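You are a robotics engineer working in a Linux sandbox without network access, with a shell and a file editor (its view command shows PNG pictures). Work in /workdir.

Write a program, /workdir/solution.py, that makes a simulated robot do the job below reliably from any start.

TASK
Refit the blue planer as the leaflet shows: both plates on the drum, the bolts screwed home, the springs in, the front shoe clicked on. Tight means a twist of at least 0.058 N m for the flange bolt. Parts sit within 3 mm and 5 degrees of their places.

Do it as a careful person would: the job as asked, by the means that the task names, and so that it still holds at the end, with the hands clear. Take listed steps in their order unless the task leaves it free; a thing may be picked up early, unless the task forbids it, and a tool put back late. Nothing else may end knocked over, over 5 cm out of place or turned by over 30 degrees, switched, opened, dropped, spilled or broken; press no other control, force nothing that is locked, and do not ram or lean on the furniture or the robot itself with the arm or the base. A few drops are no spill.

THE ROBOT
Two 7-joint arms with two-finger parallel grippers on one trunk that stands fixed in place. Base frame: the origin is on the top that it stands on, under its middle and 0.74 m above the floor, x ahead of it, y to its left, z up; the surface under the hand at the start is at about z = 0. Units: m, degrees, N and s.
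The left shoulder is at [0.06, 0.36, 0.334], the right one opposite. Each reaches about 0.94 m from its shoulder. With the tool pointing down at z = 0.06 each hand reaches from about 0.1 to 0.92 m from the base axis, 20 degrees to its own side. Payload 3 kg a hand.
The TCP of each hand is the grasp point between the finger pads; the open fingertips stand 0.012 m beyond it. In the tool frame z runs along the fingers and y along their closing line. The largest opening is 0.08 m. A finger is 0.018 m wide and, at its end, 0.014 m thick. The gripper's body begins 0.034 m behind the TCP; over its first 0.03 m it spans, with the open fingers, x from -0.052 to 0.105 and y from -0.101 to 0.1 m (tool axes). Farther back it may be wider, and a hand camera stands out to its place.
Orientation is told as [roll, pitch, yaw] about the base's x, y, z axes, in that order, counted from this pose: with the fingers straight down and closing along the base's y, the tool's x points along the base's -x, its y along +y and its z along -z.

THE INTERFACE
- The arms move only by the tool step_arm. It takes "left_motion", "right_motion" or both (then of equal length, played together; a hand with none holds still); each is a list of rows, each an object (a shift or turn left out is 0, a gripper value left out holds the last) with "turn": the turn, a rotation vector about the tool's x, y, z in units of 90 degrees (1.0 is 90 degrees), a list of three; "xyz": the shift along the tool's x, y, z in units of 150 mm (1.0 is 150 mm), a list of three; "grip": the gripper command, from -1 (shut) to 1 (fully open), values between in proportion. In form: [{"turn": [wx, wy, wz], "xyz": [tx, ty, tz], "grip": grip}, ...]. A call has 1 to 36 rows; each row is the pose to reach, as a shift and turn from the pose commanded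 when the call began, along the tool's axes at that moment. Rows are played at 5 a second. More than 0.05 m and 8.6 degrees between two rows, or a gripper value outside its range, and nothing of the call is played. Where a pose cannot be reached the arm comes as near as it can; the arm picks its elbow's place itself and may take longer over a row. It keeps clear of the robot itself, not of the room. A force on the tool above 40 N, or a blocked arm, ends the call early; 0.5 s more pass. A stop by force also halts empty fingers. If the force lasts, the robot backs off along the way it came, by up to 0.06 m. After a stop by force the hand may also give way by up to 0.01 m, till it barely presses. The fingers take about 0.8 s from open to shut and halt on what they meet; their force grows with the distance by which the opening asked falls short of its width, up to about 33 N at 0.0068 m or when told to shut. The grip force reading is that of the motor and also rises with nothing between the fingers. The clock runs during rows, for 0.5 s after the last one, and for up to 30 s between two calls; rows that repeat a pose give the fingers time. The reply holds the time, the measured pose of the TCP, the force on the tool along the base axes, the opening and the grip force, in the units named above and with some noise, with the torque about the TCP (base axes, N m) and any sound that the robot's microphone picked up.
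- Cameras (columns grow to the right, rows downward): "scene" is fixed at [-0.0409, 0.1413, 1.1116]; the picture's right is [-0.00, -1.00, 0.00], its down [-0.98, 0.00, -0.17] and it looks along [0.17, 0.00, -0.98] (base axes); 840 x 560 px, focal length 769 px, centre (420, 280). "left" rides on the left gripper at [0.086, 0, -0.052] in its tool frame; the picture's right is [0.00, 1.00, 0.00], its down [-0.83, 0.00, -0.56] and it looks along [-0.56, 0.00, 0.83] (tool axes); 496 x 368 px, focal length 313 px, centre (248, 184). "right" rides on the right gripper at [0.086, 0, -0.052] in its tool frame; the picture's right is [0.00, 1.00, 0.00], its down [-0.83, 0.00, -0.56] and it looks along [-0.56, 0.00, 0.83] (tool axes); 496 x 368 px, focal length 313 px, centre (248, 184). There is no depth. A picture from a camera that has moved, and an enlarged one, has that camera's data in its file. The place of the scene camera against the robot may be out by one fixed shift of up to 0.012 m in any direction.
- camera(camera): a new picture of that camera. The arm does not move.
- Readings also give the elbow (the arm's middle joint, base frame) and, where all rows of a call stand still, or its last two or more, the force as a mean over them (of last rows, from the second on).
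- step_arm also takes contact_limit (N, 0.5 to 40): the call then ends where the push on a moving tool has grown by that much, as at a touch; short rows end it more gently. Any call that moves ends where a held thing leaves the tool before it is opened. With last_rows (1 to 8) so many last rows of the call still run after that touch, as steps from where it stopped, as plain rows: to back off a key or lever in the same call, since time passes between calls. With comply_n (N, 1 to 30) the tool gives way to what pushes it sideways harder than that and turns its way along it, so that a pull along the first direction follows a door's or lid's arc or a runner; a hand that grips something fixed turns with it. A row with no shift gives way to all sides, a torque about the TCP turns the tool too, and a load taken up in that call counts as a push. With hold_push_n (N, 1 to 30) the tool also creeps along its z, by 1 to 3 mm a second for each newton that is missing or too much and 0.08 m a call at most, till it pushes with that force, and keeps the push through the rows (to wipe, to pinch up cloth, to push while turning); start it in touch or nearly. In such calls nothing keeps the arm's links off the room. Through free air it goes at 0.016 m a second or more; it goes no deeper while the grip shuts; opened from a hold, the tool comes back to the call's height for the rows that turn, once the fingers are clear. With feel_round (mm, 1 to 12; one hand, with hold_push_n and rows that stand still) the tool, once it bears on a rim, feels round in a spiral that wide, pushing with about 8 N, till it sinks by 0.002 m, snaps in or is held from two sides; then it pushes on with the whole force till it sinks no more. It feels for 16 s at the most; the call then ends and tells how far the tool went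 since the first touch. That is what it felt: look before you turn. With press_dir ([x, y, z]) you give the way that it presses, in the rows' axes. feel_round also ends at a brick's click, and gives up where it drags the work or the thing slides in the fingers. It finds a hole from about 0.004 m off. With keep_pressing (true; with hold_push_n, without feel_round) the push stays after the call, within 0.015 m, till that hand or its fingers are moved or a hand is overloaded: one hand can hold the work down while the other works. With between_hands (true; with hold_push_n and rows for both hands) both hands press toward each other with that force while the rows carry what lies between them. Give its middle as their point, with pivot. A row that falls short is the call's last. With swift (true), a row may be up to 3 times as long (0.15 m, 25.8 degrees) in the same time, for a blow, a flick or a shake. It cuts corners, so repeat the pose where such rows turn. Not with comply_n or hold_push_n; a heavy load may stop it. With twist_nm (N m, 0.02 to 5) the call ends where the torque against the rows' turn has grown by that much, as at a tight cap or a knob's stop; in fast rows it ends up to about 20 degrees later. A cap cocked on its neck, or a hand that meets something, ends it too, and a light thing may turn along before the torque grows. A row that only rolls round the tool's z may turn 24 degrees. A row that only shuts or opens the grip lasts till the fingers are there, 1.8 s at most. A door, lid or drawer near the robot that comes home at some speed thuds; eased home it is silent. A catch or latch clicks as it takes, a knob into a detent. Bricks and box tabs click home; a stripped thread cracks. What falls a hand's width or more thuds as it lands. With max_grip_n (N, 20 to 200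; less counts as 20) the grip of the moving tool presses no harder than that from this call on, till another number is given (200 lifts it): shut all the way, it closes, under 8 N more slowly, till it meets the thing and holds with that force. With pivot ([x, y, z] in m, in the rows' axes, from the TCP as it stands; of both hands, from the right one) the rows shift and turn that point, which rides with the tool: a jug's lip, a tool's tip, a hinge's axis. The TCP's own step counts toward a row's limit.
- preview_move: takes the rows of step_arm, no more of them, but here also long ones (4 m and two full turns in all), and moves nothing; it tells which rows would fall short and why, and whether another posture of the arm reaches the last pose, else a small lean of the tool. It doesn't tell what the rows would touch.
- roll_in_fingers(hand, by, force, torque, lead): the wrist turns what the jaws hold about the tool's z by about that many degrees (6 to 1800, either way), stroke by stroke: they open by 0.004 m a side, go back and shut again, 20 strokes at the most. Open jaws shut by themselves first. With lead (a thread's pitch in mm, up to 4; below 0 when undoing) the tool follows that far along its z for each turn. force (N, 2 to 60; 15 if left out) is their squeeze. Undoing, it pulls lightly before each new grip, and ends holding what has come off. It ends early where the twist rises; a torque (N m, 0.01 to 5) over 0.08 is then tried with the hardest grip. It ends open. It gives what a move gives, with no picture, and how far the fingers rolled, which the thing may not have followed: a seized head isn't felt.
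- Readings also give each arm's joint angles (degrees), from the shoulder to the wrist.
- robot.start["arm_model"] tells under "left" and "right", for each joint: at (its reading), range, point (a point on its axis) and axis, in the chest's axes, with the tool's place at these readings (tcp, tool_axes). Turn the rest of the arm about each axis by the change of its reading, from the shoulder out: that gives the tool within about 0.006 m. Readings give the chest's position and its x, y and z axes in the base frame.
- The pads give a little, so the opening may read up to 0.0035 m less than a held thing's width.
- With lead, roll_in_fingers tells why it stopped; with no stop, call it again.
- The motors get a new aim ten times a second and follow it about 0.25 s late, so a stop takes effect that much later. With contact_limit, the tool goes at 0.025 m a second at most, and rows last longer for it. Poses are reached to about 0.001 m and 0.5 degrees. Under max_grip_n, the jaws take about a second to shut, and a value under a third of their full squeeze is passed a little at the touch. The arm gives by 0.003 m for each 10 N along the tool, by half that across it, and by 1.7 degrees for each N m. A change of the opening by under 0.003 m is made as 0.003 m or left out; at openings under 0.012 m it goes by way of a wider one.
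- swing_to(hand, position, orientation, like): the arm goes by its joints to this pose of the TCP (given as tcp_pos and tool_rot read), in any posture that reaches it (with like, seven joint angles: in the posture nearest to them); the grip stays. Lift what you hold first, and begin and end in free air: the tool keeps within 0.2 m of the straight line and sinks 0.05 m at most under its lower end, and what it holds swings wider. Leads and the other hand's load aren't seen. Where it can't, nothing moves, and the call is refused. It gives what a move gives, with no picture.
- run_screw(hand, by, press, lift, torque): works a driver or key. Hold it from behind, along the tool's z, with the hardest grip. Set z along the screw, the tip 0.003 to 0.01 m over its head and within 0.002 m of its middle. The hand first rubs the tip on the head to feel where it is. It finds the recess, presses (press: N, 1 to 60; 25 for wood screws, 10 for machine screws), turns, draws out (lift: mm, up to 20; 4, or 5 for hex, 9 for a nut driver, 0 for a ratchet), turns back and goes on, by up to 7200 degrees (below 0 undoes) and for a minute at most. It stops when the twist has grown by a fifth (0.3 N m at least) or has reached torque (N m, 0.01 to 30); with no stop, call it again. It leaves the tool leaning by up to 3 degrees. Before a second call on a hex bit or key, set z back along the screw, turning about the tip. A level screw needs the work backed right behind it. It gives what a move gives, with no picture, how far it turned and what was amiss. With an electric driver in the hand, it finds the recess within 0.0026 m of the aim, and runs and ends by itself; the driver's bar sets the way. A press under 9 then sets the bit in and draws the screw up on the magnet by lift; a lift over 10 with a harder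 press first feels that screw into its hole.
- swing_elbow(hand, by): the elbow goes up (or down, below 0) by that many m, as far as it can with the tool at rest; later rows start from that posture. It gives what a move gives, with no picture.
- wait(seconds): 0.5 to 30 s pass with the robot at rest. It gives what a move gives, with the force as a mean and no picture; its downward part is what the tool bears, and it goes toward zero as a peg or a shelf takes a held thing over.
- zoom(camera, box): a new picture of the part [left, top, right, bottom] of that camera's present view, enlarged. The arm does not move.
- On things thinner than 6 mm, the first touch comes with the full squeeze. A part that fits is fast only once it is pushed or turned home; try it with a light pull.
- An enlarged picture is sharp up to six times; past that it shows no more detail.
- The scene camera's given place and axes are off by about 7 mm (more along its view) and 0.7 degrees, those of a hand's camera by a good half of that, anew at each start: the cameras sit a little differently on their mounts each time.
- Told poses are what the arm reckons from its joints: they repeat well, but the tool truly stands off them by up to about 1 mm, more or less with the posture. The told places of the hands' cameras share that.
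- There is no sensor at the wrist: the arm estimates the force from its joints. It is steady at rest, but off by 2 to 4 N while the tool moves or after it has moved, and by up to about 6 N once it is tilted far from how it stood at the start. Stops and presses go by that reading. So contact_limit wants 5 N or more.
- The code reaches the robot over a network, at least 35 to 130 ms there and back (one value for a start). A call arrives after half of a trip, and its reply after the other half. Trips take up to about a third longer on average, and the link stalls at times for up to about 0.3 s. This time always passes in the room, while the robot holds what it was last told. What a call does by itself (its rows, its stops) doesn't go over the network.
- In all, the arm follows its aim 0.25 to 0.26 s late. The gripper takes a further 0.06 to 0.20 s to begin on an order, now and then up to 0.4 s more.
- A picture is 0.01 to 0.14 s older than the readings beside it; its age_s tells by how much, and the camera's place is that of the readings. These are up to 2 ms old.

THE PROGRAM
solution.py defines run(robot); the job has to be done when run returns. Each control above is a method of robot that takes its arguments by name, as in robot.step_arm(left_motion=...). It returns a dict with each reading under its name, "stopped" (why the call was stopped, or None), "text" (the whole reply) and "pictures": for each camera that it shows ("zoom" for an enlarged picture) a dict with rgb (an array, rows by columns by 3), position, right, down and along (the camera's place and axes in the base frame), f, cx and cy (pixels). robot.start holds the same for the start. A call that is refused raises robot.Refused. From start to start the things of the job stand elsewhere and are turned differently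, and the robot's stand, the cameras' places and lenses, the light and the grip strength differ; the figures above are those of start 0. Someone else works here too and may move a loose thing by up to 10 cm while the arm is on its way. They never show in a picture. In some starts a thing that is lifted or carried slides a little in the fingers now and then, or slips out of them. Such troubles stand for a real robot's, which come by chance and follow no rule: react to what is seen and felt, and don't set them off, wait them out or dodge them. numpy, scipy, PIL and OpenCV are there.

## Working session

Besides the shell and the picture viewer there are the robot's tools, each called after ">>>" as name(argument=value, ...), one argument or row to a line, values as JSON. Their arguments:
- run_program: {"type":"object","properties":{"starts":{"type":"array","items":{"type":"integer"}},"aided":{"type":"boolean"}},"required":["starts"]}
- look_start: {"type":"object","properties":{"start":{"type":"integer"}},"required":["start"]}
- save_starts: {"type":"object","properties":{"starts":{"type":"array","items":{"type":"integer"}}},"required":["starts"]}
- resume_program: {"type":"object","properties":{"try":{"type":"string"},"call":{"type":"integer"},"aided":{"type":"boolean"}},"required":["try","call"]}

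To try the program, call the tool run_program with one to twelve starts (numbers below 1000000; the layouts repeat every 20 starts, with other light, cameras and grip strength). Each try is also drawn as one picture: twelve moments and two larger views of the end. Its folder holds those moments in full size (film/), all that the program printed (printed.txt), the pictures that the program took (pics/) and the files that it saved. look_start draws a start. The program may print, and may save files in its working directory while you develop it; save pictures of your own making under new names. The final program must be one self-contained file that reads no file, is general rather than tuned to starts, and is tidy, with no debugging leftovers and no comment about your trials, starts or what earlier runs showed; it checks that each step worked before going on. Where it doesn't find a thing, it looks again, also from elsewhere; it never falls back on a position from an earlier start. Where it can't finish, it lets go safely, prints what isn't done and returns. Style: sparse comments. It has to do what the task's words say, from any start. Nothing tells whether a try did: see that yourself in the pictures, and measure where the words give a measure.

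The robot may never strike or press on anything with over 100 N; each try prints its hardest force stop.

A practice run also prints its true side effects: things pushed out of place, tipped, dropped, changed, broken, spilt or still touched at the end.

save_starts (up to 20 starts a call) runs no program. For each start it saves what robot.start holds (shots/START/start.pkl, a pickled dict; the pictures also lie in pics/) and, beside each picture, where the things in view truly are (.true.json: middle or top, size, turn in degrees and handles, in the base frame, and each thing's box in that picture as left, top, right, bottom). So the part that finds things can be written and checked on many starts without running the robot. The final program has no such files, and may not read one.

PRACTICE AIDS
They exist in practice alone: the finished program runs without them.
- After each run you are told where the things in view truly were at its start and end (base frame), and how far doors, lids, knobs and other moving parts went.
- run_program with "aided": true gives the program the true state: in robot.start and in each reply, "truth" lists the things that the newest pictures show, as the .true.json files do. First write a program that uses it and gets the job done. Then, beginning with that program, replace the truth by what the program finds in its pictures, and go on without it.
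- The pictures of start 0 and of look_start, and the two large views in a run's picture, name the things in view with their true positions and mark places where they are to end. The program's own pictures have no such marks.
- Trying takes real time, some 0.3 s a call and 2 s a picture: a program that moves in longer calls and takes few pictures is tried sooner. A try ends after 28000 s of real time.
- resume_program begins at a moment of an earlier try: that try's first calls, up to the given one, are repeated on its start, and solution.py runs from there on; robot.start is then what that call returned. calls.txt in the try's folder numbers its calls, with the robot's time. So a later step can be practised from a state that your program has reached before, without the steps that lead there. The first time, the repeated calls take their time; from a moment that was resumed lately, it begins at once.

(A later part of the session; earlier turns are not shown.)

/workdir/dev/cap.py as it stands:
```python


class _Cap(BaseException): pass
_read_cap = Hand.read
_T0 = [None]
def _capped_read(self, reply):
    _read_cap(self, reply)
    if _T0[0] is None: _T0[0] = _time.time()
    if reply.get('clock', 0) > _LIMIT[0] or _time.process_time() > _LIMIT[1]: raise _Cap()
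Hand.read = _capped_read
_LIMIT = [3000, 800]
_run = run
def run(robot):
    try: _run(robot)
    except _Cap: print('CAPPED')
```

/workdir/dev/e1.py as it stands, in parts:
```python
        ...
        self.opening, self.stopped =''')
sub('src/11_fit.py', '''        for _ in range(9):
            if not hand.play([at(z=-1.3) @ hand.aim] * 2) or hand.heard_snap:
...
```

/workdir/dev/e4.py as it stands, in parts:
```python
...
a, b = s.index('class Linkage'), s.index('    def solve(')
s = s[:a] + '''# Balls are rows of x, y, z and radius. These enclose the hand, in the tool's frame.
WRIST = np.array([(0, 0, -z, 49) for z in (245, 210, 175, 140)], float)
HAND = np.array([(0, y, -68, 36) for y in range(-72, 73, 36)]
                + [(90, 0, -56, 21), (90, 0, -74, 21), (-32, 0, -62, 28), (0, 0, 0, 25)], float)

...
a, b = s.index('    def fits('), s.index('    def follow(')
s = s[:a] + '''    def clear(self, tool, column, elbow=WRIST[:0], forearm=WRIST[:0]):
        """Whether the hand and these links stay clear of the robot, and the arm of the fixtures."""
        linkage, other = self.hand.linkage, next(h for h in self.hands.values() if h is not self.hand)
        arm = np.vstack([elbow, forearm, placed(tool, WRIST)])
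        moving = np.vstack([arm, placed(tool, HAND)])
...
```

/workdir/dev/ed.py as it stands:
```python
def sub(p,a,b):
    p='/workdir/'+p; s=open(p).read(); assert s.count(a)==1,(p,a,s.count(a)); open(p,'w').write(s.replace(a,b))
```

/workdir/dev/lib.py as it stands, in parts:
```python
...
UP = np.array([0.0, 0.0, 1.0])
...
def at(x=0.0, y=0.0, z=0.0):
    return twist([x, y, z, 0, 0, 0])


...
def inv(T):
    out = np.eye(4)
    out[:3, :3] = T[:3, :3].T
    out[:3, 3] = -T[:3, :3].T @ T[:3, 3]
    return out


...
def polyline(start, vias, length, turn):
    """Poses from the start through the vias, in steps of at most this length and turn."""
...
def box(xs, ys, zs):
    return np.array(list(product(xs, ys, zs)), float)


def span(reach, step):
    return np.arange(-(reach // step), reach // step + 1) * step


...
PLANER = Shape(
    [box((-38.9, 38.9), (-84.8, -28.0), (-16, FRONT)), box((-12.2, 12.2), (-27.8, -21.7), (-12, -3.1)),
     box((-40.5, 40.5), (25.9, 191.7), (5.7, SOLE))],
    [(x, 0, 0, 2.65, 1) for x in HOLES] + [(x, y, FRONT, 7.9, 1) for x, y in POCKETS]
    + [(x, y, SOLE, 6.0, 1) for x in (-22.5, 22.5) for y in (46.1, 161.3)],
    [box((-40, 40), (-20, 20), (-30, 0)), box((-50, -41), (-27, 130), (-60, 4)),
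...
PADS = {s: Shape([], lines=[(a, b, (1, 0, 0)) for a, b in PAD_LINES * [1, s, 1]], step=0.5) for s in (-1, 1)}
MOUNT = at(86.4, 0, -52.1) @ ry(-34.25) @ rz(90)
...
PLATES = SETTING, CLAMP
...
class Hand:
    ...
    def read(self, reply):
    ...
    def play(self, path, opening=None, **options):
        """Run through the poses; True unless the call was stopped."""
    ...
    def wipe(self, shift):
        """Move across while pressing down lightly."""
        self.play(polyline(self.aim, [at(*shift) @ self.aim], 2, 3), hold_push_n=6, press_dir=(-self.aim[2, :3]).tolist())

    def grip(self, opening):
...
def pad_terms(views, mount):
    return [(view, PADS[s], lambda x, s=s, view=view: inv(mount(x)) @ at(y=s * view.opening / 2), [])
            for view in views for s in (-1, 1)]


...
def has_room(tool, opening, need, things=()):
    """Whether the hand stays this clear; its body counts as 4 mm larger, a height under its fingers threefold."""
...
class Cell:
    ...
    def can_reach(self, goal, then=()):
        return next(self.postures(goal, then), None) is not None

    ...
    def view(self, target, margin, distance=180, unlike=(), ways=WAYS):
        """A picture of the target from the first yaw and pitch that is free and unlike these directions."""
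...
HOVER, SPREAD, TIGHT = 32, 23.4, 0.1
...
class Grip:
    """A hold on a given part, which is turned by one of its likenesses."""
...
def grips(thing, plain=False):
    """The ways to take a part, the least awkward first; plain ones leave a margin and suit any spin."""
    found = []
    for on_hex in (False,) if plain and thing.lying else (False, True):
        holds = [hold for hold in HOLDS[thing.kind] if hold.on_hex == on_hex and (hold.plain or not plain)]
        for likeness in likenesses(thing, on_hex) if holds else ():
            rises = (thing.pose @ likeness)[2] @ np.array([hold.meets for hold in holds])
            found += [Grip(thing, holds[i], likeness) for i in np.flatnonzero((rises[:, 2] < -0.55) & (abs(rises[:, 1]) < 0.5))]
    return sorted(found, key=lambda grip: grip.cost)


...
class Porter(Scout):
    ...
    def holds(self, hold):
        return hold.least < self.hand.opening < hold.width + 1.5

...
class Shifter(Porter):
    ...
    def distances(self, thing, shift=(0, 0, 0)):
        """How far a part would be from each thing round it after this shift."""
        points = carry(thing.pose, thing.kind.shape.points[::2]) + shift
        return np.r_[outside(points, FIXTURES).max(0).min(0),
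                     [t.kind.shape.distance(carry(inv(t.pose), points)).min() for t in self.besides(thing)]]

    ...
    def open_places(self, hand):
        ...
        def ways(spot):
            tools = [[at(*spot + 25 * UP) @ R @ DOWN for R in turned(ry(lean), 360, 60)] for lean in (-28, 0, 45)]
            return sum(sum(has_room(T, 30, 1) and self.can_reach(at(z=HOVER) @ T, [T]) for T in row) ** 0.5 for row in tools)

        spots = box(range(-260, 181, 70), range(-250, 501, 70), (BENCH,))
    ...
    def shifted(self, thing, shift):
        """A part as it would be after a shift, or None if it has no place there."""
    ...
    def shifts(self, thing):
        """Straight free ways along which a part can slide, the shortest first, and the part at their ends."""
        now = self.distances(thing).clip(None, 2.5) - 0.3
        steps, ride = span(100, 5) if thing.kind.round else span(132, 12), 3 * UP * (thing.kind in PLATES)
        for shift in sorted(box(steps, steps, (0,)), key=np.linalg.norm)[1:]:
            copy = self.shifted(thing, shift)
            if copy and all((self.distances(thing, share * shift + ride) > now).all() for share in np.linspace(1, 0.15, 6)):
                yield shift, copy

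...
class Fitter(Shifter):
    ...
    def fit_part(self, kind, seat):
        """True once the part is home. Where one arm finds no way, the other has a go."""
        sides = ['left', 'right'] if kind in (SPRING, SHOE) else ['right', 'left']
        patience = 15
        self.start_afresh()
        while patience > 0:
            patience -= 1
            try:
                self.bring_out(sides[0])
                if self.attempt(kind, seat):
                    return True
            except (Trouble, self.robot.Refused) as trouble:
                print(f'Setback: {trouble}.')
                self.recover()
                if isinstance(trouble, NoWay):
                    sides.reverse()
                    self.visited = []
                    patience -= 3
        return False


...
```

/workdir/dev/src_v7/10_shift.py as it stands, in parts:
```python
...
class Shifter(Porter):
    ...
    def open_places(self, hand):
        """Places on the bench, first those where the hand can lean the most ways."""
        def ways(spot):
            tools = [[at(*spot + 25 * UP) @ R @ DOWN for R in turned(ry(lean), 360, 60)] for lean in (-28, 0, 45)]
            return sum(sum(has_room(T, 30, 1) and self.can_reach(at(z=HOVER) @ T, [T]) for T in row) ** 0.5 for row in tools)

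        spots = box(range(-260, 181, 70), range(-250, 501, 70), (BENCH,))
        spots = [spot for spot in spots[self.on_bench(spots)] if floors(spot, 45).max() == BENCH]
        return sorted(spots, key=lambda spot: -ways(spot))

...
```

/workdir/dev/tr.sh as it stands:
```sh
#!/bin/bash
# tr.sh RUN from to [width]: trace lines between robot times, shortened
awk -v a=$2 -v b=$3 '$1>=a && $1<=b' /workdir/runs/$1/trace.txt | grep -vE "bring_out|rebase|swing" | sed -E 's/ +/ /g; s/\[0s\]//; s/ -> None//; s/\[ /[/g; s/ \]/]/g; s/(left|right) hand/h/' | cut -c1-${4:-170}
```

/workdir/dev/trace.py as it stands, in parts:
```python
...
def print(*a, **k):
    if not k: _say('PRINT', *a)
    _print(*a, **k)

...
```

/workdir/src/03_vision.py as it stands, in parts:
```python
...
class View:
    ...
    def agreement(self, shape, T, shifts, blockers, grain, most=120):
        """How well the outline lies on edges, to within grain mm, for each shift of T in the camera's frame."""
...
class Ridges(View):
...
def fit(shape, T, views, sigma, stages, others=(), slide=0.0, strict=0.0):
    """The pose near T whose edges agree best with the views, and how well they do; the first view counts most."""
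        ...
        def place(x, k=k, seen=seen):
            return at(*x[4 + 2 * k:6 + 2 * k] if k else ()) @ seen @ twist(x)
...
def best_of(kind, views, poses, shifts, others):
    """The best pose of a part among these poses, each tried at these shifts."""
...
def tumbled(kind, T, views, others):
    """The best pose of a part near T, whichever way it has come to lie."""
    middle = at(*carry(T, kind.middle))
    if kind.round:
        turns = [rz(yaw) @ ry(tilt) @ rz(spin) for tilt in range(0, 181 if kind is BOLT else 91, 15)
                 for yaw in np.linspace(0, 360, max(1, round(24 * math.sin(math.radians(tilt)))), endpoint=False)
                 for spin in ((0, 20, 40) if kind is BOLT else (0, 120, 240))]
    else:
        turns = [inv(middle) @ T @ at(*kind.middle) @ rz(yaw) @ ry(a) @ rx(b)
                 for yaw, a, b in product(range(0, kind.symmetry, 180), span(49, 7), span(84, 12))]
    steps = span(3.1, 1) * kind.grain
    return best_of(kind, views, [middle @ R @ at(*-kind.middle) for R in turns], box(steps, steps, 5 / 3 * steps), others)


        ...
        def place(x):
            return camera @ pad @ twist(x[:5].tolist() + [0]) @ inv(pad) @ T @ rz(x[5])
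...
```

```bash
cd /workdir; grep -h "Setback" runs/05[345]_*/trace.txt | sed -E 's/^ *[0-9]+ PRINT //; s/row [0-9]+/row N/' | sort | uniq -c | sort -rn | cut -c1-190; python3 -m pyflakes dev/lib.py 2>&1 | head; awk 'length>120 {print FILENAME": "FNR": "length}' src/*.py; sed -n 28,210p src/01_math.py; cat src/06_calib.py
```

```text
      5 Setback: the spring is no longer where it was.
      5 Setback: the left arm was stopped: stopped in row N (left hand): the held thing left the tool; the commanded pose is now the measured one.
      4 Setback: the front shoe cannot be got at.
      4 Setback: the fingers met something on their way to the bolt.
      3 Setback: there is no way to grip the spring.
      3 Setback: there is no way to grip the bolt.
      2 Setback: the front shoe was not gripped.
      1 Setback: there is no way to grip the front shoe.
      1 Setback: the right arm was stopped: stopped in row N (right hand): the held thing left the tool; the commanded pose is now the measured one.
      1 Setback: the right arm fell short.
      1 Setback: the left arm was stopped: stopped in row N (left hand): the arm was blocked (arm near the robot's body); the commanded pose is now the measured one.
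      1 Setback: the front shoe is no longer where it was.
      1 Setback: the front shoe did not go in.
      1 Setback: the fingers met something on their way to the front shoe.
      1 Setback: the bolt cannot be got at.
      1 Setback: row N steps farther than a row can; nothing moved.
      1 Setback: no front shoe was found.
      1 Setback: no bolt was found.
python3.13: No module named pyflakes
src/03_vision.py: 228: 122
src/05_hand.py: 78: 122
src/06_calib.py: 13: 125
src/06_calib.py: 29: 122
src/09_work.py: 76: 128
src/10_shift.py: 54: 125
src/10_shift.py: 138: 124
# ---------------------------------------------------------------- poses

def twist(v):
    T = np.eye(4)
    T[:3, :3] = cv2.Rodrigues(np.radians(np.asarray(v[3:6], float)))[0]
    T[:3, 3] = v[:3]
    return T


def untwist(T):
    return np.r_[T[:3, 3], Rotation.from_matrix(T[:3, :3]).as_rotvec(degrees=True)]


def at(x=0.0, y=0.0, z=0.0):
    return twist([x, y, z, 0, 0, 0])


def rx(a):
    return twist([0, 0, 0, a, 0, 0])


def ry(a):
    return twist([0, 0, 0, 0, a, 0])


def rz(a):
    return twist([0, 0, 0, 0, 0, a])


def pose(axes, metres):
    T = at(*np.array(metres) * 1000)
    T[:3, :3] = Rotation.from_matrix(np.array(axes).T).as_matrix()
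    return T


def inv(T):
    out = np.eye(4)
    out[:3, :3] = T[:3, :3].T
    out[:3, 3] = -T[:3, :3].T @ T[:3, 3]
    return out


def carry(T, points):
    return np.asarray(points, float) @ T[:3, :3].T + T[:3, 3]


def unit(v):
    return v / (np.linalg.norm(v, axis=-1, keepdims=True) + 1e-12)


def angle(a, b):
    return math.degrees(math.acos(np.clip(unit(a) @ unit(b), -1, 1)))


def heading(v):
    return math.degrees(math.atan2(v[1], v[0]))


def gap(A, B):
    v = untwist(inv(A) @ B)
    return np.linalg.norm(v[:3]), np.linalg.norm(v[3:])


def aligned(T, axis, direction):
    """T turned about its own origin by the least that lays one of its axes along a direction."""
    normal = np.cross(T[:3, axis], direction)
    out = twist(np.r_[0, 0, 0, unit(normal) * angle(T[:3, axis], direction)]) @ T
    out[:3, 3] = T[:3, 3]
    return out


def polyline(start, vias, length, turn):
    """Poses from the start through the vias, in steps of at most this length and turn."""
    path = []
    for A, B in zip([start, *vias], vias):
        v = untwist(inv(A) @ B)
        count = math.ceil(max(np.linalg.norm(v[:3]) / length, np.linalg.norm(v[3:]) / turn, 1e-6))
        path += [A @ twist(v * (i + 1) / count) for i in range(count)]
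    return path


def raised(T, height):
    return at(z=max(0.0, height - T[2, 3])) @ T


DOWN = ry(180)


# ---------------------------------------------------------------- shapes

def box(xs, ys, zs):
    return np.array(list(product(xs, ys, zs)), float)


def span(reach, step):
    return np.arange(-(reach // step), reach // step + 1) * step


def lathe(profile, x=0.0, y=0.0, sides=24):
    a = np.arange(sides) * 2 * np.pi / sides
    return np.vstack([np.c_[x + r * np.cos(a), y + r * np.sin(a), np.full(sides, z)] for r, z in profile])


def skin(solids, step):
    """Points about a step apart on the faces of convex solids."""
    points = list(solids)
    for solid in solids:
        for a, b, c in solid[ConvexHull(solid).simplices]:
            count = math.ceil(2 * max(map(np.linalg.norm, (a - b, b - c, c - a))) / step)
            u, v = np.indices((count + 1, count + 1)).reshape(2, -1, 1) / count
            points.append((a + u * (b - a) + v * (c - a))[(u + v).ravel() < 1.001])
    points = np.vstack(points)
    return points[np.unique((points / step).round(), axis=0, return_index=True)[1]]


class Shape:
    """Convex solids, with rings and lines on their faces; hidden solids only block the view.

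    With a wire's radius, the lines are bright wires that run inside the hidden solids.
    """

    def __init__(self, solids, rings=(), hidden=(), lines=(), step=1.5, wire=0.0):
        planes, rows, self.wire = [], [], wire
        for k, solid in enumerate([*solids, *hidden]):
            hull = ConvexHull(solid)
            planes.append(np.unique(hull.equations.round(5), axis=0))
            for i, j in product(range(len(hull.simplices) * (k < len(solids))), range(3)):
                n, m = hull.equations[i, :3], hull.equations[hull.neighbors[i, j], :3]
                if hull.neighbors[i, j] > i and n @ m < 0.9999:
                    rows += self.samples(*solid[np.delete(hull.simplices[i], j)], n, m, step)
        for a, b, *normals in lines:
            rows += self.samples(np.array(a, float), np.array(b, float), normals[0], normals[-1], step)
        for x, y, z, r, side in rings:
            for a in np.linspace(0, 2 * np.pi, max(20, int(12 * r / step)), endpoint=False):
                c, s = math.cos(a), math.sin(a)
                rows.append([x + r * c, y + r * s, z, -s, c, 0, 0, 0, side, 0, 0, side])
        self.points, self.tangents, self.n, self.m = np.split(np.array(rows).reshape(-1, 12), 4, axis=1)
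        self.solids, self.corners = solids, np.vstack([*solids, *hidden] or [self.points])
        self.planes = np.vstack(planes or [(0, 0, 0, 1)]).astype(np.float32)
        self.firsts = np.cumsum([0] + [len(p) for p in planes[:-1]])
        bend = (self.n * self.m).sum(1)
        self.sharp = (bend < 0.82) | (bend > 0.9999)

    @staticmethod
    def samples(a, b, n, m, step):
        count = max(1, round(np.linalg.norm(b - a) / step))
        return [np.r_[a + (b - a) * (i + 0.5) / count, unit(b - a), n, m] for i in range(count)]

    def heights(self, points):
        return self.planes[:, :3] @ points.T.astype(np.float32) + self.planes[:, 3:]

    def distance(self, points):
        return np.maximum.reduceat(self.heights(points), self.firsts).min(0)

    def hides(self, points, eye, grow=-0.15):
        height = self.heights(points)
        rate = self.heights(eye[None]) - height
        t = (grow - height) / np.where(np.abs(rate) < 1e-6, 1e-6, rate)
        enter = np.maximum.reduceat(np.where(rate <= -1e-6, t, 0), self.firsts)
        leave = np.minimum.reduceat(np.where(rate > -1e-6, t, 1), self.firsts)
        return (enter.clip(0) < leave.clip(None, 1)).any(0)

    def outline(self, T, blockers=()):
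        """Visible edge points of the shape at T; T and the blockers' poses are in the camera's frame."""
        eye = inv(T)[:3, 3]
        front = ((eye - self.points) * self.n).sum(1) > 0
        other = ((eye - self.points) * self.m).sum(1) > 0
        seen = np.flatnonzero((front != other) | (front & self.sharp))
        seen = seen[~self.hides(self.points[seen] + 1.3 * self.wire * unit(eye - self.points[seen]), eye)]
        for shape, B, grow in blockers:
            seen = seen[~shape.hides(carry(inv(B) @ T, self.points[seen]), inv(B)[:3, 3], grow)]
        return seen



# ---------------------------------------------------------------- finding the planer, setting the cameras right

def pad_terms(views, mount):
    return [(view, PADS[s], lambda x, s=s, view=view: inv(mount(x)) @ at(y=s * view.opening / 2), [])
            for view in views for s in (-1, 1)]


def mount_from_fingers(view):
    """The camera's place on the hand, from one whole picture of the open fingers."""
    steps = np.arange(-14, 14.1, 0.7)
    shifts = box(steps, steps, steps[::2])
    worth = sum(view.agreement(pad, place(None), shifts, [], 1.0) for _, pad, place, _ in pad_terms([view], lambda _: MOUNT))
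    mount = MOUNT @ at(*-shifts[worth.argmax()])
    return mount @ at(*refine(pad_terms([view], lambda x: mount @ at(*x)), [2, 2, 2], (1.0, 0.6)))


def find_planer(view):
    """The planer's pose in a picture from above, and how well it fits."""
    middle = view.on_level(view.centre, -BENCH)
    steps = np.arange(-330, 331, 7.0)
    spots = box(middle[0] + steps, middle[1] + steps, (-BENCH,))
    spots = spots[view.inside(view.pixels(spots))]
    C, found = inv(view.camera), []
    for yaw in range(0, 360, 5):
        worth = view.agreement(PLANER, C @ at(*middle) @ rz(yaw), (spots - middle) @ C[:3, :3].T, [], 7, 80)
        found.append((worth.max(), at(*spots[worth.argmax()]) @ rz(yaw)))
    found.sort(key=lambda f: -f[0])
    return max((fit(PLANER, T, [view], [5, 5, 5, 1e-3, 1e-3, 3], (7, 5, 3, 2)) for _, T in found[:6]), key=lambda f: f[1])


def calibrate(hand, planer, finger_views, planer_views):
    """Set the hand's camera mount; give the planer's pose as this arm reckons it, and the worst fit."""
    start, terms, seen = hand.mount, [], []
    for k, view in enumerate(planer_views):
        T = inv(view.camera) @ planer
        T = view.camera @ at(*view.slide(PLANER, T, view.fingers(), 9)) @ T
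        seen.append(inv(view.camera) @ fit(PLANER, T, [view], [3, 3, 6, 1, 1, 1], (2.5, 1.5, 0.8))[0])

        def place(x, k=k, view=view):
            return inv(view.tool @ twist(x[12 + 6 * k:18 + 6 * k]) @ start @ twist(x[:6])) @ planer @ twist(x[6:12])
        terms.append((view, PLANER, place, view.fingers()))
    sigma = np.array([1.5] * 3 + [0.5] * 3 + [10, 10, 10, 0.1, 0.1, 3] + ([0.25] * 3 + [0.08] * 3) * len(seen))
    pads = pad_terms(finger_views, lambda x: start @ twist(x[:6]))
    x = least_squares(lambda x: np.concatenate([2 * untwist(inv(t[2](x)) @ T) for t, T in zip(terms, seen)] + [
        x / sigma, 3 * (start @ twist(x[:6]) @ inv(start))[:3, 3]]), np.zeros(len(sigma))).x
    x = refine(terms + pads, sigma, (1.2, 0.8, 0.5, 0.5), x)
    hand.mount = start @ twist(x[:6])
    fingers = sorted(view.support(pad, place(x)) for view, pad, place, _ in pads)[-2:]
    return planer @ twist(x[6:12]), min(fingers + [view.support(PLANER, place(x), b) for view, _, place, b in terms])
```

```bash
cd /workdir; PYTHONPATH=dev python3 - <<'E'
from ed import sub
sub('src/03_vision.py','''    steps = span(3.1, 1) * kind.grain
    return best_of(kind, views, [middle @ R @ at(*-kind.middle) for R in turns], box(steps, steps, 5 / 3 * steps), others)
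''','''    steps, poses = span(3.1, 1) * kind.grain, [middle @ R @ at(*-kind.middle) for R in turns]
    return best_of(kind, views, poses, box(steps, steps, 5 / 3 * steps), others)
''')
sub('src/05_hand.py','''        self.play(polyline(self.aim, [at(*shift) @ self.aim], 2, 3), hold_push_n=6, press_dir=(-self.aim[2, :3]).tolist())
''','''        path = polyline(self.aim, [at(*shift) @ self.aim], 2, 3)
        self.play(path, hold_push_n=6, press_dir=(-self.aim[2, :3]).tolist())
''')
sub('src/06_calib.py','''    worth = sum(view.agreement(pad, place(None), shifts, [], 1.0) for _, pad, place, _ in pad_terms([view], lambda _: MOUNT))
''','''    worth = sum(view.agreement(PADS[s], inv(MOUNT) @ at(y=s * view.opening / 2), shifts, [], 1.0) for s in (-1, 1))
''')
sub('src/06_calib.py','''    return max((fit(PLANER, T, [view], [5, 5, 5, 1e-3, 1e-3, 3], (7, 5, 3, 2)) for _, T in found[:6]), key=lambda f: f[1])
''','''    fits = [fit(PLANER, T, [view], [5, 5, 5, 1e-3, 1e-3, 3], (7, 5, 3, 2)) for _, T in found[:6]]
    return max(fits, key=lambda f: f[1])
''')
sub('src/09_work.py','''            found += [Grip(thing, holds[i], likeness) for i in np.flatnonzero((rises[:, 2] < -0.55) & (abs(rises[:, 1]) < 0.5))]
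''','''            from_above = (rises[:, 2] < -0.55) & (abs(rises[:, 1]) < 0.5)
            found += [Grip(thing, holds[i], likeness) for i in np.flatnonzero(from_above)]
''')
sub('src/10_shift.py','''            return sum(sum(has_room(T, 30, 1) and self.can_reach(at(z=HOVER) @ T, [T]) for T in row) ** 0.5 for row in tools)
''','''            counts = [sum(has_room(T, 30, 1) and self.can_reach(at(z=HOVER) @ T, [T]) for T in row) for row in tools]
            return np.sqrt(counts).sum()
''')
sub('src/10_shift.py','''        steps, ride = span(100, 5) if thing.kind.round else span(132, 12), 3 * UP * (thing.kind in PLATES)
        for shift in sorted(box(steps, steps, (0,)), key=np.linalg.norm)[1:]:
            copy = self.shifted(thing, shift)
            if copy and all((self.distances(thing, share * shift + ride) > now).all() for share in np.linspace(1, 0.15, 6)):
''','''        steps, ride = span(100, 5) if thing.kind.round else span(132, 12), 3 * UP * (thing.kind in PLATES)
        for shift in sorted(box(steps, steps, (0,)), key=np.linalg.norm)[1:]:
            copy, way = self.shifted(thing, shift), np.linspace(shift, 0.15 * shift, 6) + ride
            if copy and all((self.distances(thing, part) > now).all() for part in way):
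''')
sub('src/11_fit.py','except (Trouble, self.robot.Refused) as trouble:','except (Trouble, ValueError, self.robot.Refused) as trouble:')
E
awk 'length>120 {print FILENAME": "FNR": "length}' src/*.py; dev/build.sh; cd dev; python3 - <<'E'
import ast,re
src=open('lib.py').read(); tree=ast.parse(src)
names=set()
for n in ast.walk(tree):
    if isinstance(n,(ast.FunctionDef,ast.ClassDef)): names.add(n.name)
    if isinstance(n,ast.Name) and isinstance(n.ctx,ast.Store): names.add(n.id)
    if isinstance(n,ast.Attribute) and isinstance(n.ctx,ast.Store): names.add(n.attr)
    if isinstance(n,ast.alias): names.add(n.asname or n.name)
print('once:',[n for n in names if len(re.findall(r'\b'+n+r'\b',src))<2])
for f in ast.walk(tree):
    if isinstance(f,ast.FunctionDef):
        used={n.id for n in ast.walk(f) if isinstance(n,ast.Name) and isinstance(n.ctx,ast.Load)}
        st={n.id for n in ast.walk(f) if isinstance(n,ast.Name) and isinstance(n.ctx,ast.Store)}|{a.arg for a in f.args.args}
        u=[a for a in st-used if a not in('_','self')]
        if u: print(f.name,u)
loads={n.attr for n in ast.walk(tree) if isinstance(n,ast.Attribute) and isinstance(n.ctx,ast.Load)}
print([n.attr for n in ast.walk(tree) if isinstance(n,ast.Attribute) and isinstance(n.ctx,ast.Store) and n.attr not in loads])
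E
(export OMP_NUM_THREADS=1 OPENBLAS_NUM_THREADS=1; timeout 500 python3 t6.py bolt 1 | cut -c1-200 | tail -25)
```

```text
built
once: []
open_places ['hand']
[]
 9 bolt   t180 y 184 (-184, 80)   right lay +40>-22 t117@-50,380[18]>109 | lay +30>-2 t78@-50,380[4]>68 | lay -8>+60 t0@0,130[1]>0 | seat -0>-0 o7.0[0]
15 bolt   t180 y 342 (-119, 64)   right lay +45>-17 t117@160,-110[27]>109 | lay -25>+7 t78@-50,-180[4]>68 | lay -3>-3 t68@-50,-180[5]>67 | lay -12>+55 t0@0,130[1]>0 | seat -0>-0 o7.0[0]
 0 bolt   t102 y  51 (-107, 15)   right NOWAY[2]
 0 bolt   t102 y  51 (-107, 15)   left  NOWAY[2]
16 bolt   t180 y 341 (-140, 15)   right out w6 -0>-0 t179@-50,380[15]>179 | lay +40>-22 t117@-50,380[14]>109 | lay +30>-2 t78@-50,380[4]>68 | lay -8>+60 t0@0,130[2]>0 | seat -0>-0 o7.0[0]
 4 bolt   t180 y 112 (-225, 149)  right drag [-5. -5.][48] | NOWAY[40]
 4 bolt   t180 y 112 (-225, 149)  left  lay +40>-22 t117@160,-110[19]>109 | lay +20>-12 t78@-120,-180[7]>67 | lay -12>+55 t0@0,130[2]>0 | seat -0>-0 o7.0[0]
17 bolt   t 67 y 152 (56, -169)   right lay -7>+60 t0@0,130[1]>0 | seat -0>-0 o7.0[0]
 5 bolt   t102 y 297 (-96, 92)    right NOWAY[30]
 5 bolt   t102 y 297 (-96, 92)    left  NOWAY[29]
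 5 bolt   t102 y 147 (-130, 60)   right lay +42>+8 t68@160,-110[8]>68 | lay +23>-45 t0@0,130[2]>0 | seat -0>-0 o7.0[0]
12 bolt   t102 y 197 (-190, 150)  right lay +7>-17 t78@160,-110[8]>68 | lay -8>+60 t0@0,130[2]>0 | seat -0>-0 o7.0[0]
 1 bolt   t 67 y   9 (-120, 170)  right drag [-60.   0.][8] | lay +22>-45 t0@0,130[2]>0 | seat -0>-0 o7.0[0]
```

```bash
cd /workdir; sed -i 's/first those where the hand can lean the most ways/first those where this hand can lean the most ways/' src/10_shift.py; dev/build.sh dev/rec.py dev/trace.py dev/cap.py
```

```text
built
```

>>> run_program(
  starts=[29,30,31,32,33,34,35,36],
)

```text
start 29: the program ran to its end; ended at 1327 s after 539 calls; force stops 0; side effects: none; picture: runs/056_start29/film.png
truly, at the start (base frame, m): setting plate middle [0.244, 0.1, 0.021], turned -90.0 degrees; drum clamp plate middle [0.244, 0.048, 0.022], turned -90.0 degrees; shoe spring middle [0.225, -0.17, 0.014], turned -83.0 degrees; shoe spring middle [0.263, -0.171, 0.014], turned -90.0 degrees; flange bolt middle [0.231, 0.005, 0.022], turned -90.0 degrees; flange bolt middle [0.261, 0.005, 0.022], turned -90.0 degrees; flange bolt middle [0.246, -0.019, 0.022], turned -90.0 degrees; front shoe middle [0.244, -0.229, 0.025], turned -90.0 degrees; planer leaflet middle [0.594, 0.138, 0.133], turned -91.0 degrees; pivot nut middle [0.377, -0.52, 0.049], turned -90.0 degrees
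truly, at the end (base frame, m): setting plate middle [0.377, -0.14, 0.153], turned -90.0 degrees; drum clamp plate middle [0.377, -0.14, 0.156], turned -90.0 degrees; shoe spring middle [0.355, -0.196, 0.147], turned -40.0 degrees; shoe spring middle [0.399, -0.196, 0.147], turned -75.0 degrees; flange bolt middle [0.35, -0.14, 0.155], turned -72.0 degrees; flange bolt middle [0.377, -0.14, 0.155], turned -77.0 degrees; flange bolt middle [0.404, -0.14, 0.155], turned -76.0 degrees; front shoe middle [0.377, -0.196, 0.149], turned -90.0 degrees; pivot nut middle [0.377, -0.52, 0.049], turned -90.0 degrees

start 30: the program ran to its end; ended at 1896 s after 829 calls; force stops 0; side effects: none; picture: runs/056_start30/film.png
truly, at the start (base frame, m): setting plate middle [0.194, 0.2, 0.021], turned -90.0 degrees; drum clamp plate middle [0.194, 0.148, 0.022], turned -90.0 degrees; shoe spring middle [0.175, -0.071, 0.014], turned -90.0 degrees; shoe spring middle [0.213, -0.071, 0.014], turned -90.0 degrees; flange bolt middle [0.181, 0.105, 0.022], turned -90.0 degrees; flange bolt middle [0.211, 0.105, 0.022], turned -90.0 degrees; flange bolt middle [0.196, 0.081, 0.022], turned -90.0 degrees; front shoe middle [0.194, -0.129, 0.025], turned -90.0 degrees; planer leaflet middle [0.525, 0.27, 0.133], turned -83.0 degrees
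truly, at the end (base frame, m): setting plate middle [0.327, -0.04, 0.153], turned -90.0 degrees; drum clamp plate middle [0.327, -0.04, 0.156], turned -90.0 degrees; shoe spring middle [0.304, -0.096, 0.147], turned 34.0 degrees; shoe spring middle [0.348, -0.097, 0.147], turned -66.0 degrees; flange bolt middle [0.327, -0.04, 0.155], turned -77.0 degrees; flange bolt middle [0.3, -0.04, 0.155], turned -72.0 degrees; flange bolt middle [0.354, -0.04, 0.155], turned -74.0 degrees; front shoe middle [0.327, -0.096, 0.149], turned -90.0 degrees; pivot nut middle [0.327, -0.42, 0.049], turned -90.0 degrees
Setback: the right arm was stopped: stopped in row 16 (right hand): the held thing left the tool; the commanded pose is now the measured one.
Setback: the clamp plate is no longer where it was.

start 31: the program ran to its end; ended at 1337 s after 546 calls; force stops 0; side effects: none; picture: runs/056_start31/film.png
truly, at the start (base frame, m): setting plate middle [0.244, 0.15, 0.021], turned -90.0 degrees; drum clamp plate middle [0.244, 0.098, 0.022], turned -90.0 degrees; shoe spring middle [0.225, -0.121, 0.014], turned -90.0 degrees; shoe spring middle [0.263, -0.121, 0.014], turned -90.0 degrees; flange bolt middle [0.231, 0.055, 0.022], turned -90.0 degrees; flange bolt middle [0.261, 0.055, 0.022], turned -90.0 degrees; flange bolt middle [0.246, 0.031, 0.022], turned -90.0 degrees; front shoe middle [0.317, -0.345, 0.017], turned 36.0 degrees; planer leaflet middle [0.579, 0.168, 0.133], turned -75.0 degrees
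truly, at the end (base frame, m): setting plate middle [0.377, -0.09, 0.153], turned -90.0 degrees; drum clamp plate middle [0.377, -0.09, 0.156], turned -90.0 degrees; shoe spring middle [0.355, -0.146, 0.147], turned -85.0 degrees; shoe spring middle [0.399, -0.146, 0.147], turned -105.0 degrees; flange bolt middle [0.377, -0.09, 0.155], turned -78.0 degrees; flange bolt middle [0.35, -0.09, 0.155], turned -76.0 degrees; flange bolt middle [0.404, -0.09, 0.155], turned -78.0 degrees; front shoe middle [0.377, -0.146, 0.149], turned 90.0 degrees; pivot nut middle [0.377, -0.47, 0.049], turned -90.0 degrees

start 32: the program ran to its end; ended at 1913 s after 849 calls; force stops 0; side effects: none; picture: runs/056_start32/film.png
truly, at the start (base frame, m): setting plate middle [0.194, 0.15, 0.021], turned -90.0 degrees; drum clamp plate middle [0.194, 0.098, 0.022], turned -90.0 degrees; shoe spring middle [0.17, -0.142, 0.014], turned -103.0 degrees; shoe spring middle [0.221, -0.145, 0.014], turned -84.0 degrees; flange bolt middle [0.181, 0.055, 0.022], turned -90.0 degrees; flange bolt middle [0.211, 0.055, 0.022], turned -90.0 degrees; flange bolt middle [0.196, 0.031, 0.022], turned -90.0 degrees; front shoe middle [0.193, -0.237, 0.018], turned -168.0 degrees; planer leaflet middle [0.549, 0.291, 0.133], turned -81.0 degrees
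truly, at the end (base frame, m): setting plate middle [0.327, -0.09, 0.153], turned -90.0 degrees; drum clamp plate middle [0.327, -0.09, 0.156], turned -90.0 degrees; shoe spring middle [0.305, -0.146, 0.147], turned -23.0 degrees; shoe spring middle [0.349, -0.146, 0.147], turned 4.0 degrees; flange bolt middle [0.354, -0.09, 0.155], turned -74.0 degrees; flange bolt middle [0.3, -0.09, 0.155], turned -72.0 degrees; flange bolt middle [0.327, -0.09, 0.155], turned -77.0 degrees; front shoe middle [0.327, -0.146, 0.149], turned -90.0 degrees; pivot nut middle [0.327, -0.47, 0.049], turned -90.0 degrees

start 33: the program ran to its end; ended at 1413 s after 563 calls; force stops 0; side effects: none; picture: runs/056_start33/film.png
truly, at the start (base frame, m): setting plate middle [0.244, 0.3, 0.021], turned -90.0 degrees; drum clamp plate middle [0.244, 0.248, 0.022], turned -90.0 degrees; shoe spring middle [0.225, 0.001, 0.014], turned -76.0 degrees; shoe spring middle [0.266, 0.007, 0.014], turned -69.0 degrees; flange bolt middle [0.231, 0.205, 0.022], turned -90.0 degrees; flange bolt middle [0.261, 0.205, 0.022], turned -90.0 degrees; flange bolt middle [0.246, 0.181, 0.022], turned -90.0 degrees; front shoe middle [0.227, -0.094, 0.017], turned 113.0 degrees; planer leaflet middle [0.619, 0.373, 0.133], turned -94.0 degrees; door key middle [0.333, 0.766, 0.044], turned -90.0 degrees; door knob middle [0.333, 0.815, 0.045], turned -90.0 degrees
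truly, at the end (base frame, m): setting plate middle [0.377, 0.06, 0.153], turned -90.0 degrees; drum clamp plate middle [0.377, 0.06, 0.156], turned -90.0 degrees; shoe spring middle [0.355, 0.004, 0.147], turned 23.0 degrees; shoe spring middle [0.399, 0.005, 0.147], turned 67.0 degrees; flange bolt middle [0.377, 0.06, 0.155], turned -77.0 degrees; flange bolt middle [0.35, 0.06, 0.155], turned -72.0 degrees; flange bolt middle [0.404, 0.06, 0.155], turned -74.0 degrees; front shoe middle [0.377, 0.004, 0.149], turned 90.0 degrees; pivot nut middle [0.377, -0.32, 0.049], turned -90.0 degrees

start 34: the program ran to its end; ended at 1237 s after 728 calls; force stops 6, the hardest at 48 N; side effects: none; picture: runs/056_start34/film.png
truly, at the start (base frame, m): setting plate middle [0.144, 0.15, 0.021], turned -90.0 degrees; drum clamp plate middle [0.144, 0.098, 0.022], turned -90.0 degrees; shoe spring middle [0.125, -0.121, 0.014], turned -90.0 degrees; shoe spring middle [0.163, -0.121, 0.014], turned -90.0 degrees; flange bolt middle [0.131, 0.055, 0.022], turned -90.0 degrees; flange bolt middle [0.161, 0.055, 0.022], turned -90.0 degrees; flange bolt middle [0.146, 0.031, 0.022], turned -90.0 degrees; front shoe middle [0.144, -0.179, 0.025], turned -90.0 degrees; planer leaflet middle [0.508, 0.275, 0.133], turned -87.0 degrees
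truly, at the end (base frame, m): setting plate middle [0.277, -0.09, 0.153], turned -90.0 degrees; drum clamp plate middle [0.277, -0.092, 0.158], turned -90.0 degrees; shoe spring middle [0.125, -0.121, 0.014], turned -90.0 degrees; shoe spring middle [0.163, -0.121, 0.014], turned -90.0 degrees; flange bolt middle [0.131, 0.055, 0.022], turned -90.0 degrees; flange bolt middle [0.161, 0.055, 0.022], turned -90.0 degrees; flange bolt middle [0.146, 0.031, 0.022], turned -90.0 degrees; front shoe middle [0.144, -0.179, 0.025], turned -90.0 degrees
The clamp plate is not on its seat.
Setback: no clamp plate was found.
Setback: no clamp plate was found.
Setback: the left arm was stopped: stopped (left hand): the force on the tool passed its limit at 40 N (the readings are from after the stop); the commanded pose is now the measured one.
Setback: the left arm was stopped: stopped (left hand): the force on the tool passed its limit at 48 N (the readings are from after the stop); the commanded pose is now the measured one.
Setback: the left arm was stopped: stopped (left hand): the force on the tool passed its limit at 40 N (the readings are from after the stop); the commanded pose is now the measured one.
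Setback: the left arm was stopped: stopped (left hand): the force on the tool passed its limit at 40 N (the readings are from after the stop); the commanded pose is now the measured one.
Setback: the left arm was stopped: stopped (left hand): the force on the tool passed its limit at 40 N (the readings are from after the stop); the commanded pose is now the measured one.
Setback: the left arm was stopped: stopped (left hand): the force on the tool passed its limit at 40 N (the readings are from after the stop); the commanded pose is now the measured one.
Not done: clamp plate, bolt, bolt, bolt, spring, spring, front shoe.

start 35: the program ran to its end; ended at 1395 s after 566 calls; force stops 0; side effects: none; picture: runs/056_start35/film.png
truly, at the start (base frame, m): setting plate middle [0.244, 0.25, 0.021], turned -90.0 degrees; drum clamp plate middle [0.244, 0.198, 0.022], turned -90.0 degrees; shoe spring middle [0.225, -0.021, 0.014], turned -90.0 degrees; shoe spring middle [0.263, -0.021, 0.014], turned -90.0 degrees; flange bolt middle [0.231, 0.155, 0.022], turned -90.0 degrees; flange bolt middle [0.261, 0.155, 0.022], turned -90.0 degrees; flange bolt middle [0.246, 0.131, 0.022], turned -90.0 degrees; front shoe middle [0.241, -0.167, 0.017], turned 73.0 degrees; planer leaflet middle [0.561, 0.309, 0.133], turned -77.0 degrees
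truly, at the end (base frame, m): setting plate middle [0.377, 0.01, 0.153], turned -90.0 degrees; drum clamp plate middle [0.377, 0.01, 0.156], turned -90.0 degrees; shoe spring middle [0.354, -0.046, 0.147], turned -89.0 degrees; shoe spring middle [0.398, -0.046, 0.147], turned -90.0 degrees; flange bolt middle [0.404, 0.01, 0.155], turned -73.0 degrees; flange bolt middle [0.35, 0.01, 0.155], turned -71.0 degrees; flange bolt middle [0.377, 0.01, 0.155], turned -76.0 degrees; front shoe middle [0.377, -0.046, 0.149], turned 90.0 degrees; pivot nut middle [0.377, -0.37, 0.049], turned -90.0 degrees

start 36: the program ran to its end; ended at 1512 s after 635 calls; force stops 0; side effects: none; picture: runs/056_start36/film.png
truly, at the start (base frame, m): setting plate middle [0.244, 0.1, 0.021], turned -90.0 degrees; drum clamp plate middle [0.244, 0.048, 0.022], turned -90.0 degrees; shoe spring middle [0.223, -0.196, 0.014], turned -80.0 degrees; shoe spring middle [0.263, -0.171, 0.014], turned -90.0 degrees; flange bolt middle [0.231, 0.005, 0.022], turned -90.0 degrees; flange bolt middle [0.261, 0.005, 0.022], turned -90.0 degrees; flange bolt middle [0.246, -0.019, 0.022], turned -90.0 degrees; front shoe middle [0.242, -0.286, 0.018], turned 133.0 degrees; planer leaflet middle [0.619, 0.196, 0.133], turned -94.0 degrees; latch leaflet middle [0.621, -0.63, 0.133], turned -90.0 degrees; pivot nut middle [0.377, -0.52, 0.049], turned -90.0 degrees
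truly, at the end (base frame, m): setting plate middle [0.377, -0.14, 0.153], turned -90.0 degrees; drum clamp plate middle [0.377, -0.14, 0.156], turned -91.0 degrees; shoe spring middle [0.399, -0.196, 0.147], turned -161.0 degrees; shoe spring middle [0.355, -0.196, 0.147], turned -68.0 degrees; flange bolt middle [0.377, -0.14, 0.155], turned -77.0 degrees; flange bolt middle [0.35, -0.14, 0.155], turned -71.0 degrees; flange bolt middle [0.404, -0.14, 0.155], turned -73.0 degrees; front shoe middle [0.377, -0.196, 0.149], turned -90.0 degrees; pivot nut middle [0.377, -0.52, 0.049], turned -90.0 degrees
```

```bash
cd /workdir; dev/tr.sh 056_start34 130 330 230; echo ...; dev/tr.sh 056_start34 330 1300 260 | grep -v "^ *[0-9]* scan (" | head -60; echo; echo == 30; dev/tr.sh 056_start30 150 800 200 | grep -v "^ *[0-9]* scan (.*)  *$" | head -50
```

```text
 133 examine -> bolt@[-130.4 121.5 -130.] yaw 0 tilt 0 [0.52, 1.51] [11s] 
 133 scan ([-133. 185. -140.]) [50s] 
 152 look_again (setting plate@[-132.3 240.2 -130.5] yaw -0 tilt 0 ) [1.36, 1.33]  
 158 pick (grip setting plate@[-132.3 240.2 -130.5] yaw -0 tilt 0 tool [-132.3 240.3 -121.9 -0. 0. -0.1] w 24 o 31.1)  
 163 in_hand -> [0.1 -0. 9.3 0.1 0.3 0.1]  slid [0.1 -0. 1.6 0.1 0.3 0.1]
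 167 stop: row 6 (h): touche now lies on the ro at [0.63 -3.58 17.4] F [0.6 -2. 0.6] o 22.6
 168 stop: row 3 (h): touche now lies on the ro at [0.63 -3.58 17.4] F [1.3 -2.2 1.3] o 22.6
 171 insert  
 176 inspect -> setting plate@[0.4 0.1 1.] yaw -0 tilt 0 [1.37] [1s] 
 182 look_again (clamp plate@[-132.8 188.3 -129.9] yaw 0 tilt 0 ) [1.24, 1.3]  
 188 pick (grip clamp plate@[-132.8 188.3 -129.9] yaw 0 tilt 0 tool [-132.6 188.3 -121.6 -0. -0. 0.] w 27 o 32.6)  
 192 in_hand -> [-0.1 -0. 10.6 0.1 -0.3 -0.1]  slid [-0. -0. 4.1 0.1 -0.3 -0.1]
 196 stop: row 8 (h): touche now lies on the ro at [-0.05 -3.83 18.45] F [0.4 -1.6 -0.2] o 25.8
 200 insert  
 205 inspect -> clamp plate@[-0.1 -1.7 6.2] yaw -0 tilt 9 [1.38, 1.38] [5s] 
 205 PRINT The clamp plate is not on its seat.
 216 scan_planer [1.39, 1.39] [8s] 
 228 scan_planer [0.53, 0.91, 0.73] [11s] 
 244 scan_planer [0.49, 0.58, 0.21] [12s] 
 261 scan_planer [0.19, 0.37, 0.01] [11s] 
 277 scan ([47. -25. -140.])  
 301 examine -> front shoe@[-132.5 -88.7 -127.9] yaw 0 tilt 0 [0.4, 0.46, 1.42] [8s] 
 323 examine -> spring@[-113.8 -30.5 -137.5] yaw -122 tilt 0 [2.08] [3s] 
...
 344 examine -> spring@[-151.2 -30.6 -137.5] yaw 118 tilt 0 [1.69, 1.18, 1.69] [16s] 
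 388 examine -> bolt@[-115.2 145.5 -129.8] yaw -0 tilt 0 [0.61, 1.53] [10s] 
 417 examine -> bolt@[-130.8 121.5 -129.6] yaw -0 tilt 0 [0.43, 1.44] [10s] 
 435 examine -> bolt@[-145.7 145.8 -129.5] yaw 60 tilt 0 [0.52, 1.52] [11s] 
 452 scan_planer [0.39, 0.94, 0.21] [15s] 
 571 preview 3 [-270.9 125. 88.31] h would fall short: row 2, 3 (row 2: the arm would meet the robot's body; short by 0.014 m and 3.0 degrees; another posture of the arm reaches the last pose)
 616 PRINT Setback: no clamp plate was found.
 619 recover ()  
 687 examine -> bolt@[-115.6 145.2 -130.] yaw 0 tilt 0 [0.49, 1.52] [10s] 
 725 examine -> bolt@[-130.5 121.3 -130.1] yaw 60 tilt 0 [0.41, 1.5] [9s] 
 760 examine -> bolt@[-145.4 145.2 -129.9] yaw 60 tilt 0 [0.68, 1.46] [10s] 
 798 examine -> spring@[-151. -30.4 -137.5] yaw 118 tilt 0 [1.69, 1.17, 1.7] [15s] 
 827 examine -> spring@[-113.2 -30.6 -137.5] yaw 62 tilt 0 [1.73] [3s] 
 863 examine -> front shoe@[-132.6 -88.7 -128.1] yaw -0 tilt 0 [0.37, 0.38, 1.21] [10s] 
 896 scan_planer [0.7, 0.31, 0.21] [13s] 
 919 scan_planer [0.18, 0.56, 0.06] [13s] 
 958 scan_planer [0.97, 0.55, 0.09] [14s] 
 1002 scan_planer [1.36, 1.36] [10s] 
 1037 examine [0.17, 0.28, 0.09] [41s] 
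 1102 scan_planer [0.54, 0.5, 0.16] [18s] 
 1203 PRINT Setback: no clamp plate was found.
 1206 recover ()  
 1210 stop: stopped (h): passed its limit at 40 N (the readings are from after the stop)e is now the measured one at [336.7 157.83 240.42] F [-0.3 -5. -2.7] o 80.0
 1210 PRINT Setback: the left arm was stopped: stopped (h): the force on the tool passed its limit at 40 N (the readings are from after the stop); the commanded pose is now the measured one.
 1212 recover ()  
 1214 stop: stopped (h): passed its limit at 48 N (the readings are from after the stop)e is now the measured one at [332.75 157.03 273.41] F [-0.7 0.3 -1.6] o 80.0
 1214 PRINT Setback: the left arm was stopped: stopped (h): the force on the tool passed its limit at 48 N (the readings are from after the stop); the commanded pose is now the measured one.
 1217 recover ()  
 1219 stop: stopped (h): passed its limit at 40 N (the readings are from after the stop)e is now the measured one at [328.3 160.63 304.9] F [-0.1 1.1 -1.6] o 80.0
 1219 PRINT Setback: the left arm was stopped: stopped (h): the force on the tool passed its limit at 40 N (the readings are from after the stop); the commanded pose is now the measured one.
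 1222 recover ()  
 1224 stop: stopped (h): passed its limit at 40 N (the readings are from after the stop)e is now the measured one at [326.55 166.23 335.8] F [0.8 0.7 -0.8] o 80.0
 1224 PRINT Setback: the left arm was stopped: stopped (h): the force on the tool passed its limit at 40 N (the readings are from after the stop); the commanded pose is now the measured one.
 1227 recover ()  
 1229 stop: stopped (h): passed its limit at 40 N (the readings are from after the stop)e is now the measured one at [325.2 172.83 366.1] F [-0.4 0.9 -1.3] o 80.0
 1229 PRINT Setback: the left arm was stopped: stopped (h): the force on the tool passed its limit at 40 N (the readings are from after the stop); the commanded pose is now the measured one.
 1231 recover ()  
 1234 stop: stopped (h): passed its limit at 40 N (the readings are from after the stop)e is now the measured one at [323.76 185.93 393.4] F [-1.5 1.2 -1.5] o 80.0
 1234 PRINT Setback: the left arm was stopped: stopped (h): the force on the tool passed its limit at 40 N (the readings are from after the stop); the commanded pose is now the measured one.
 1236 recover ()  
 1236 PRINT Not done: clamp plate, bolt, bolt, bolt, spring, spring, front shoe.

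== 30
 154 examine -> bolt@[-115.7 145.2 -129.9] yaw -0 tilt 0 [0.64, 1.57] [11s] 
 154 scan ([-133. 185. -140.]) [49s] 
 168 look_again (setting plate@[-132.6 239.9 -130.5] yaw -0 tilt 0 ) [1.35, 1.38]  
 174 pick (grip setting plate@[-132.6 239.9 -130.5] yaw -0 tilt 0 tool [-132.7 240. -121.9 -0. 0. -0.] w 24 o 31.1)  
 179 in_hand -> [-0. -0. 9.7 -0.1 -0.1 -0.1]  slid [-0. -0.1 2. -0.1 -0.1 -0.1]
 182 stop: row 7 (h): touche now lies on the ro at [0.02 -4.02 17.27] F [-0.4 -0.4 1.2] o 22.6
 183 stop: row 2 (h): touche now lies on the ro at [-0.08 -3.82 17.27] F [-0. -0.4 2.] o 22.6
 186 insert  
 191 inspect -> setting plate@[0. 0.2 1.4] yaw 0 tilt 0 [1.38] [1s] 
 197 look_again (clamp plate@[-132.8 188.4 -130.1] yaw -0 tilt 0 ) [1.27, 1.33]  
 203 pick (grip clamp plate@[-132.8 188.4 -130.1] yaw -0 tilt 0 tool [-132.6 187.9 -121.9 -0. 0. -0.1] w 27 o 32.6)  
 207 stop: row 16 (h): the held thing left the at [1.22 -4.21 48.36] F [-0.5 -0.7 -0.8] o 0.0
 207 insert RAISED Trouble the right arm was stopped: stopped in row 16 (h): the held thing left the tool; the commanded pose is now the measured one []
 207 PRINT Setback: the right arm was stopped: stopped in row 16 (h): the held thing left the tool; the commanded pose is now the measured one.
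 210 recover ()  
 216 scan_planer [1.02, 1.07, 1.07] [12s] 
 233 scan_planer [1.25] [4s] 
 233 lay  
 248 look_again (clamp plate@[-28.1 -35.7 0.5] yaw 3 tilt 0 ) RAISED Trouble the clamp plate is no longer where it was [0.52]
 248 pick (grip clamp plate@[-28.1 -35.7 0.5] yaw 3 tilt 0 tool [-64. -37.5 11.8 0. -0. 3.] w 27 o 34.1) RAISED Trouble the clamp plate is no longer where it was [0.52]
 248 move_out RAISED Trouble the clamp plate is no longer where it was [0.52]
 248 PRINT Setback: the clamp plate is no longer where it was.
 250 recover ()  
 273 examine -> bolt@[-115.4 145.4 -130.1] yaw -0 tilt 0 [0.69, 1.51] [10s] 
 304 examine -> bolt@[-130.7 121.3 -129.6] yaw -0 tilt 0 [0.71, 1.54] [9s] 
 333 examine -> bolt@[-145.4 145.4 -130.] yaw -0 tilt 0 [0.61, 1.57] [9s] 
 333 scan ([-133. 185. -140.]) [29s] 
 364 examine -> spring@[-151.6 -30.9 -137.5] yaw 57 tilt 0 [2.22] [3s] 
 384 examine -> spring@[-113.8 -30.9 -137.5] yaw 119 tilt 0 [2.11] [3s] 
 384 scan ([-133. 65. -140.]) [6s] 
 431 scan_planer [0.43, 1.06, 0.18] [14s] 
 450 scan_planer [0.28, 0.65, 0.04] [15s] 
 491 examine -> front shoe@[-132.6 -88.8 -128.5] yaw -0 tilt 0 [0.37, 0.43, 1.51] [10s] 
 491 scan ([-133. -55. -140.]) [11s] 
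 512 scan_planer [0.45, 0.92, 0.38] [14s] 
 556 scan_planer [1.01, 0.94, 0.73] [14s] 
 594 examine [0.18, 0.26, 0.06] [32s] 
 594 scan ([47. -25. -140.]) [32s] 
 646 examine [0.08, 0.45, 0.16] [30s] 
 646 scan ([-43. -85. -140.]) [30s] 
 684 scan_planer [1.28, 1.42] [9s] 
 684 lay  
 706 look_again (clamp plate@[-28. -35.3 1.3] yaw 3 tilt 19 ) [1.32, 1.38] [1s] 
 712 pick (grip clamp plate@[-28. -35.3 1.3] yaw 3 tilt 19 tool [-53. -39.1 13. 30.4 19.2 -175.5] w 27 o 33.9) [1s] 
 730 stop: row 9 (h): touche now lies on the ro at [135.03 -114.31 -132.15] F [-0.1 -0.8 0.8] o 25.7
 731 stop: row 2 (h): touche now lies on the ro at [135.03 -114.51 -132.15] F [0.2 -0.3 0.2] o 25.7
 734 set_down  
 734 move_out -> [160. -110. -152.] [3s] 
 754 examine -> clamp plate@[160. -109.1 -150.] yaw 4 tilt 0 [0.95, 1.33, 0.42] [11s] 
 754 scan ([160. -110. -152.]) [11s] 
```

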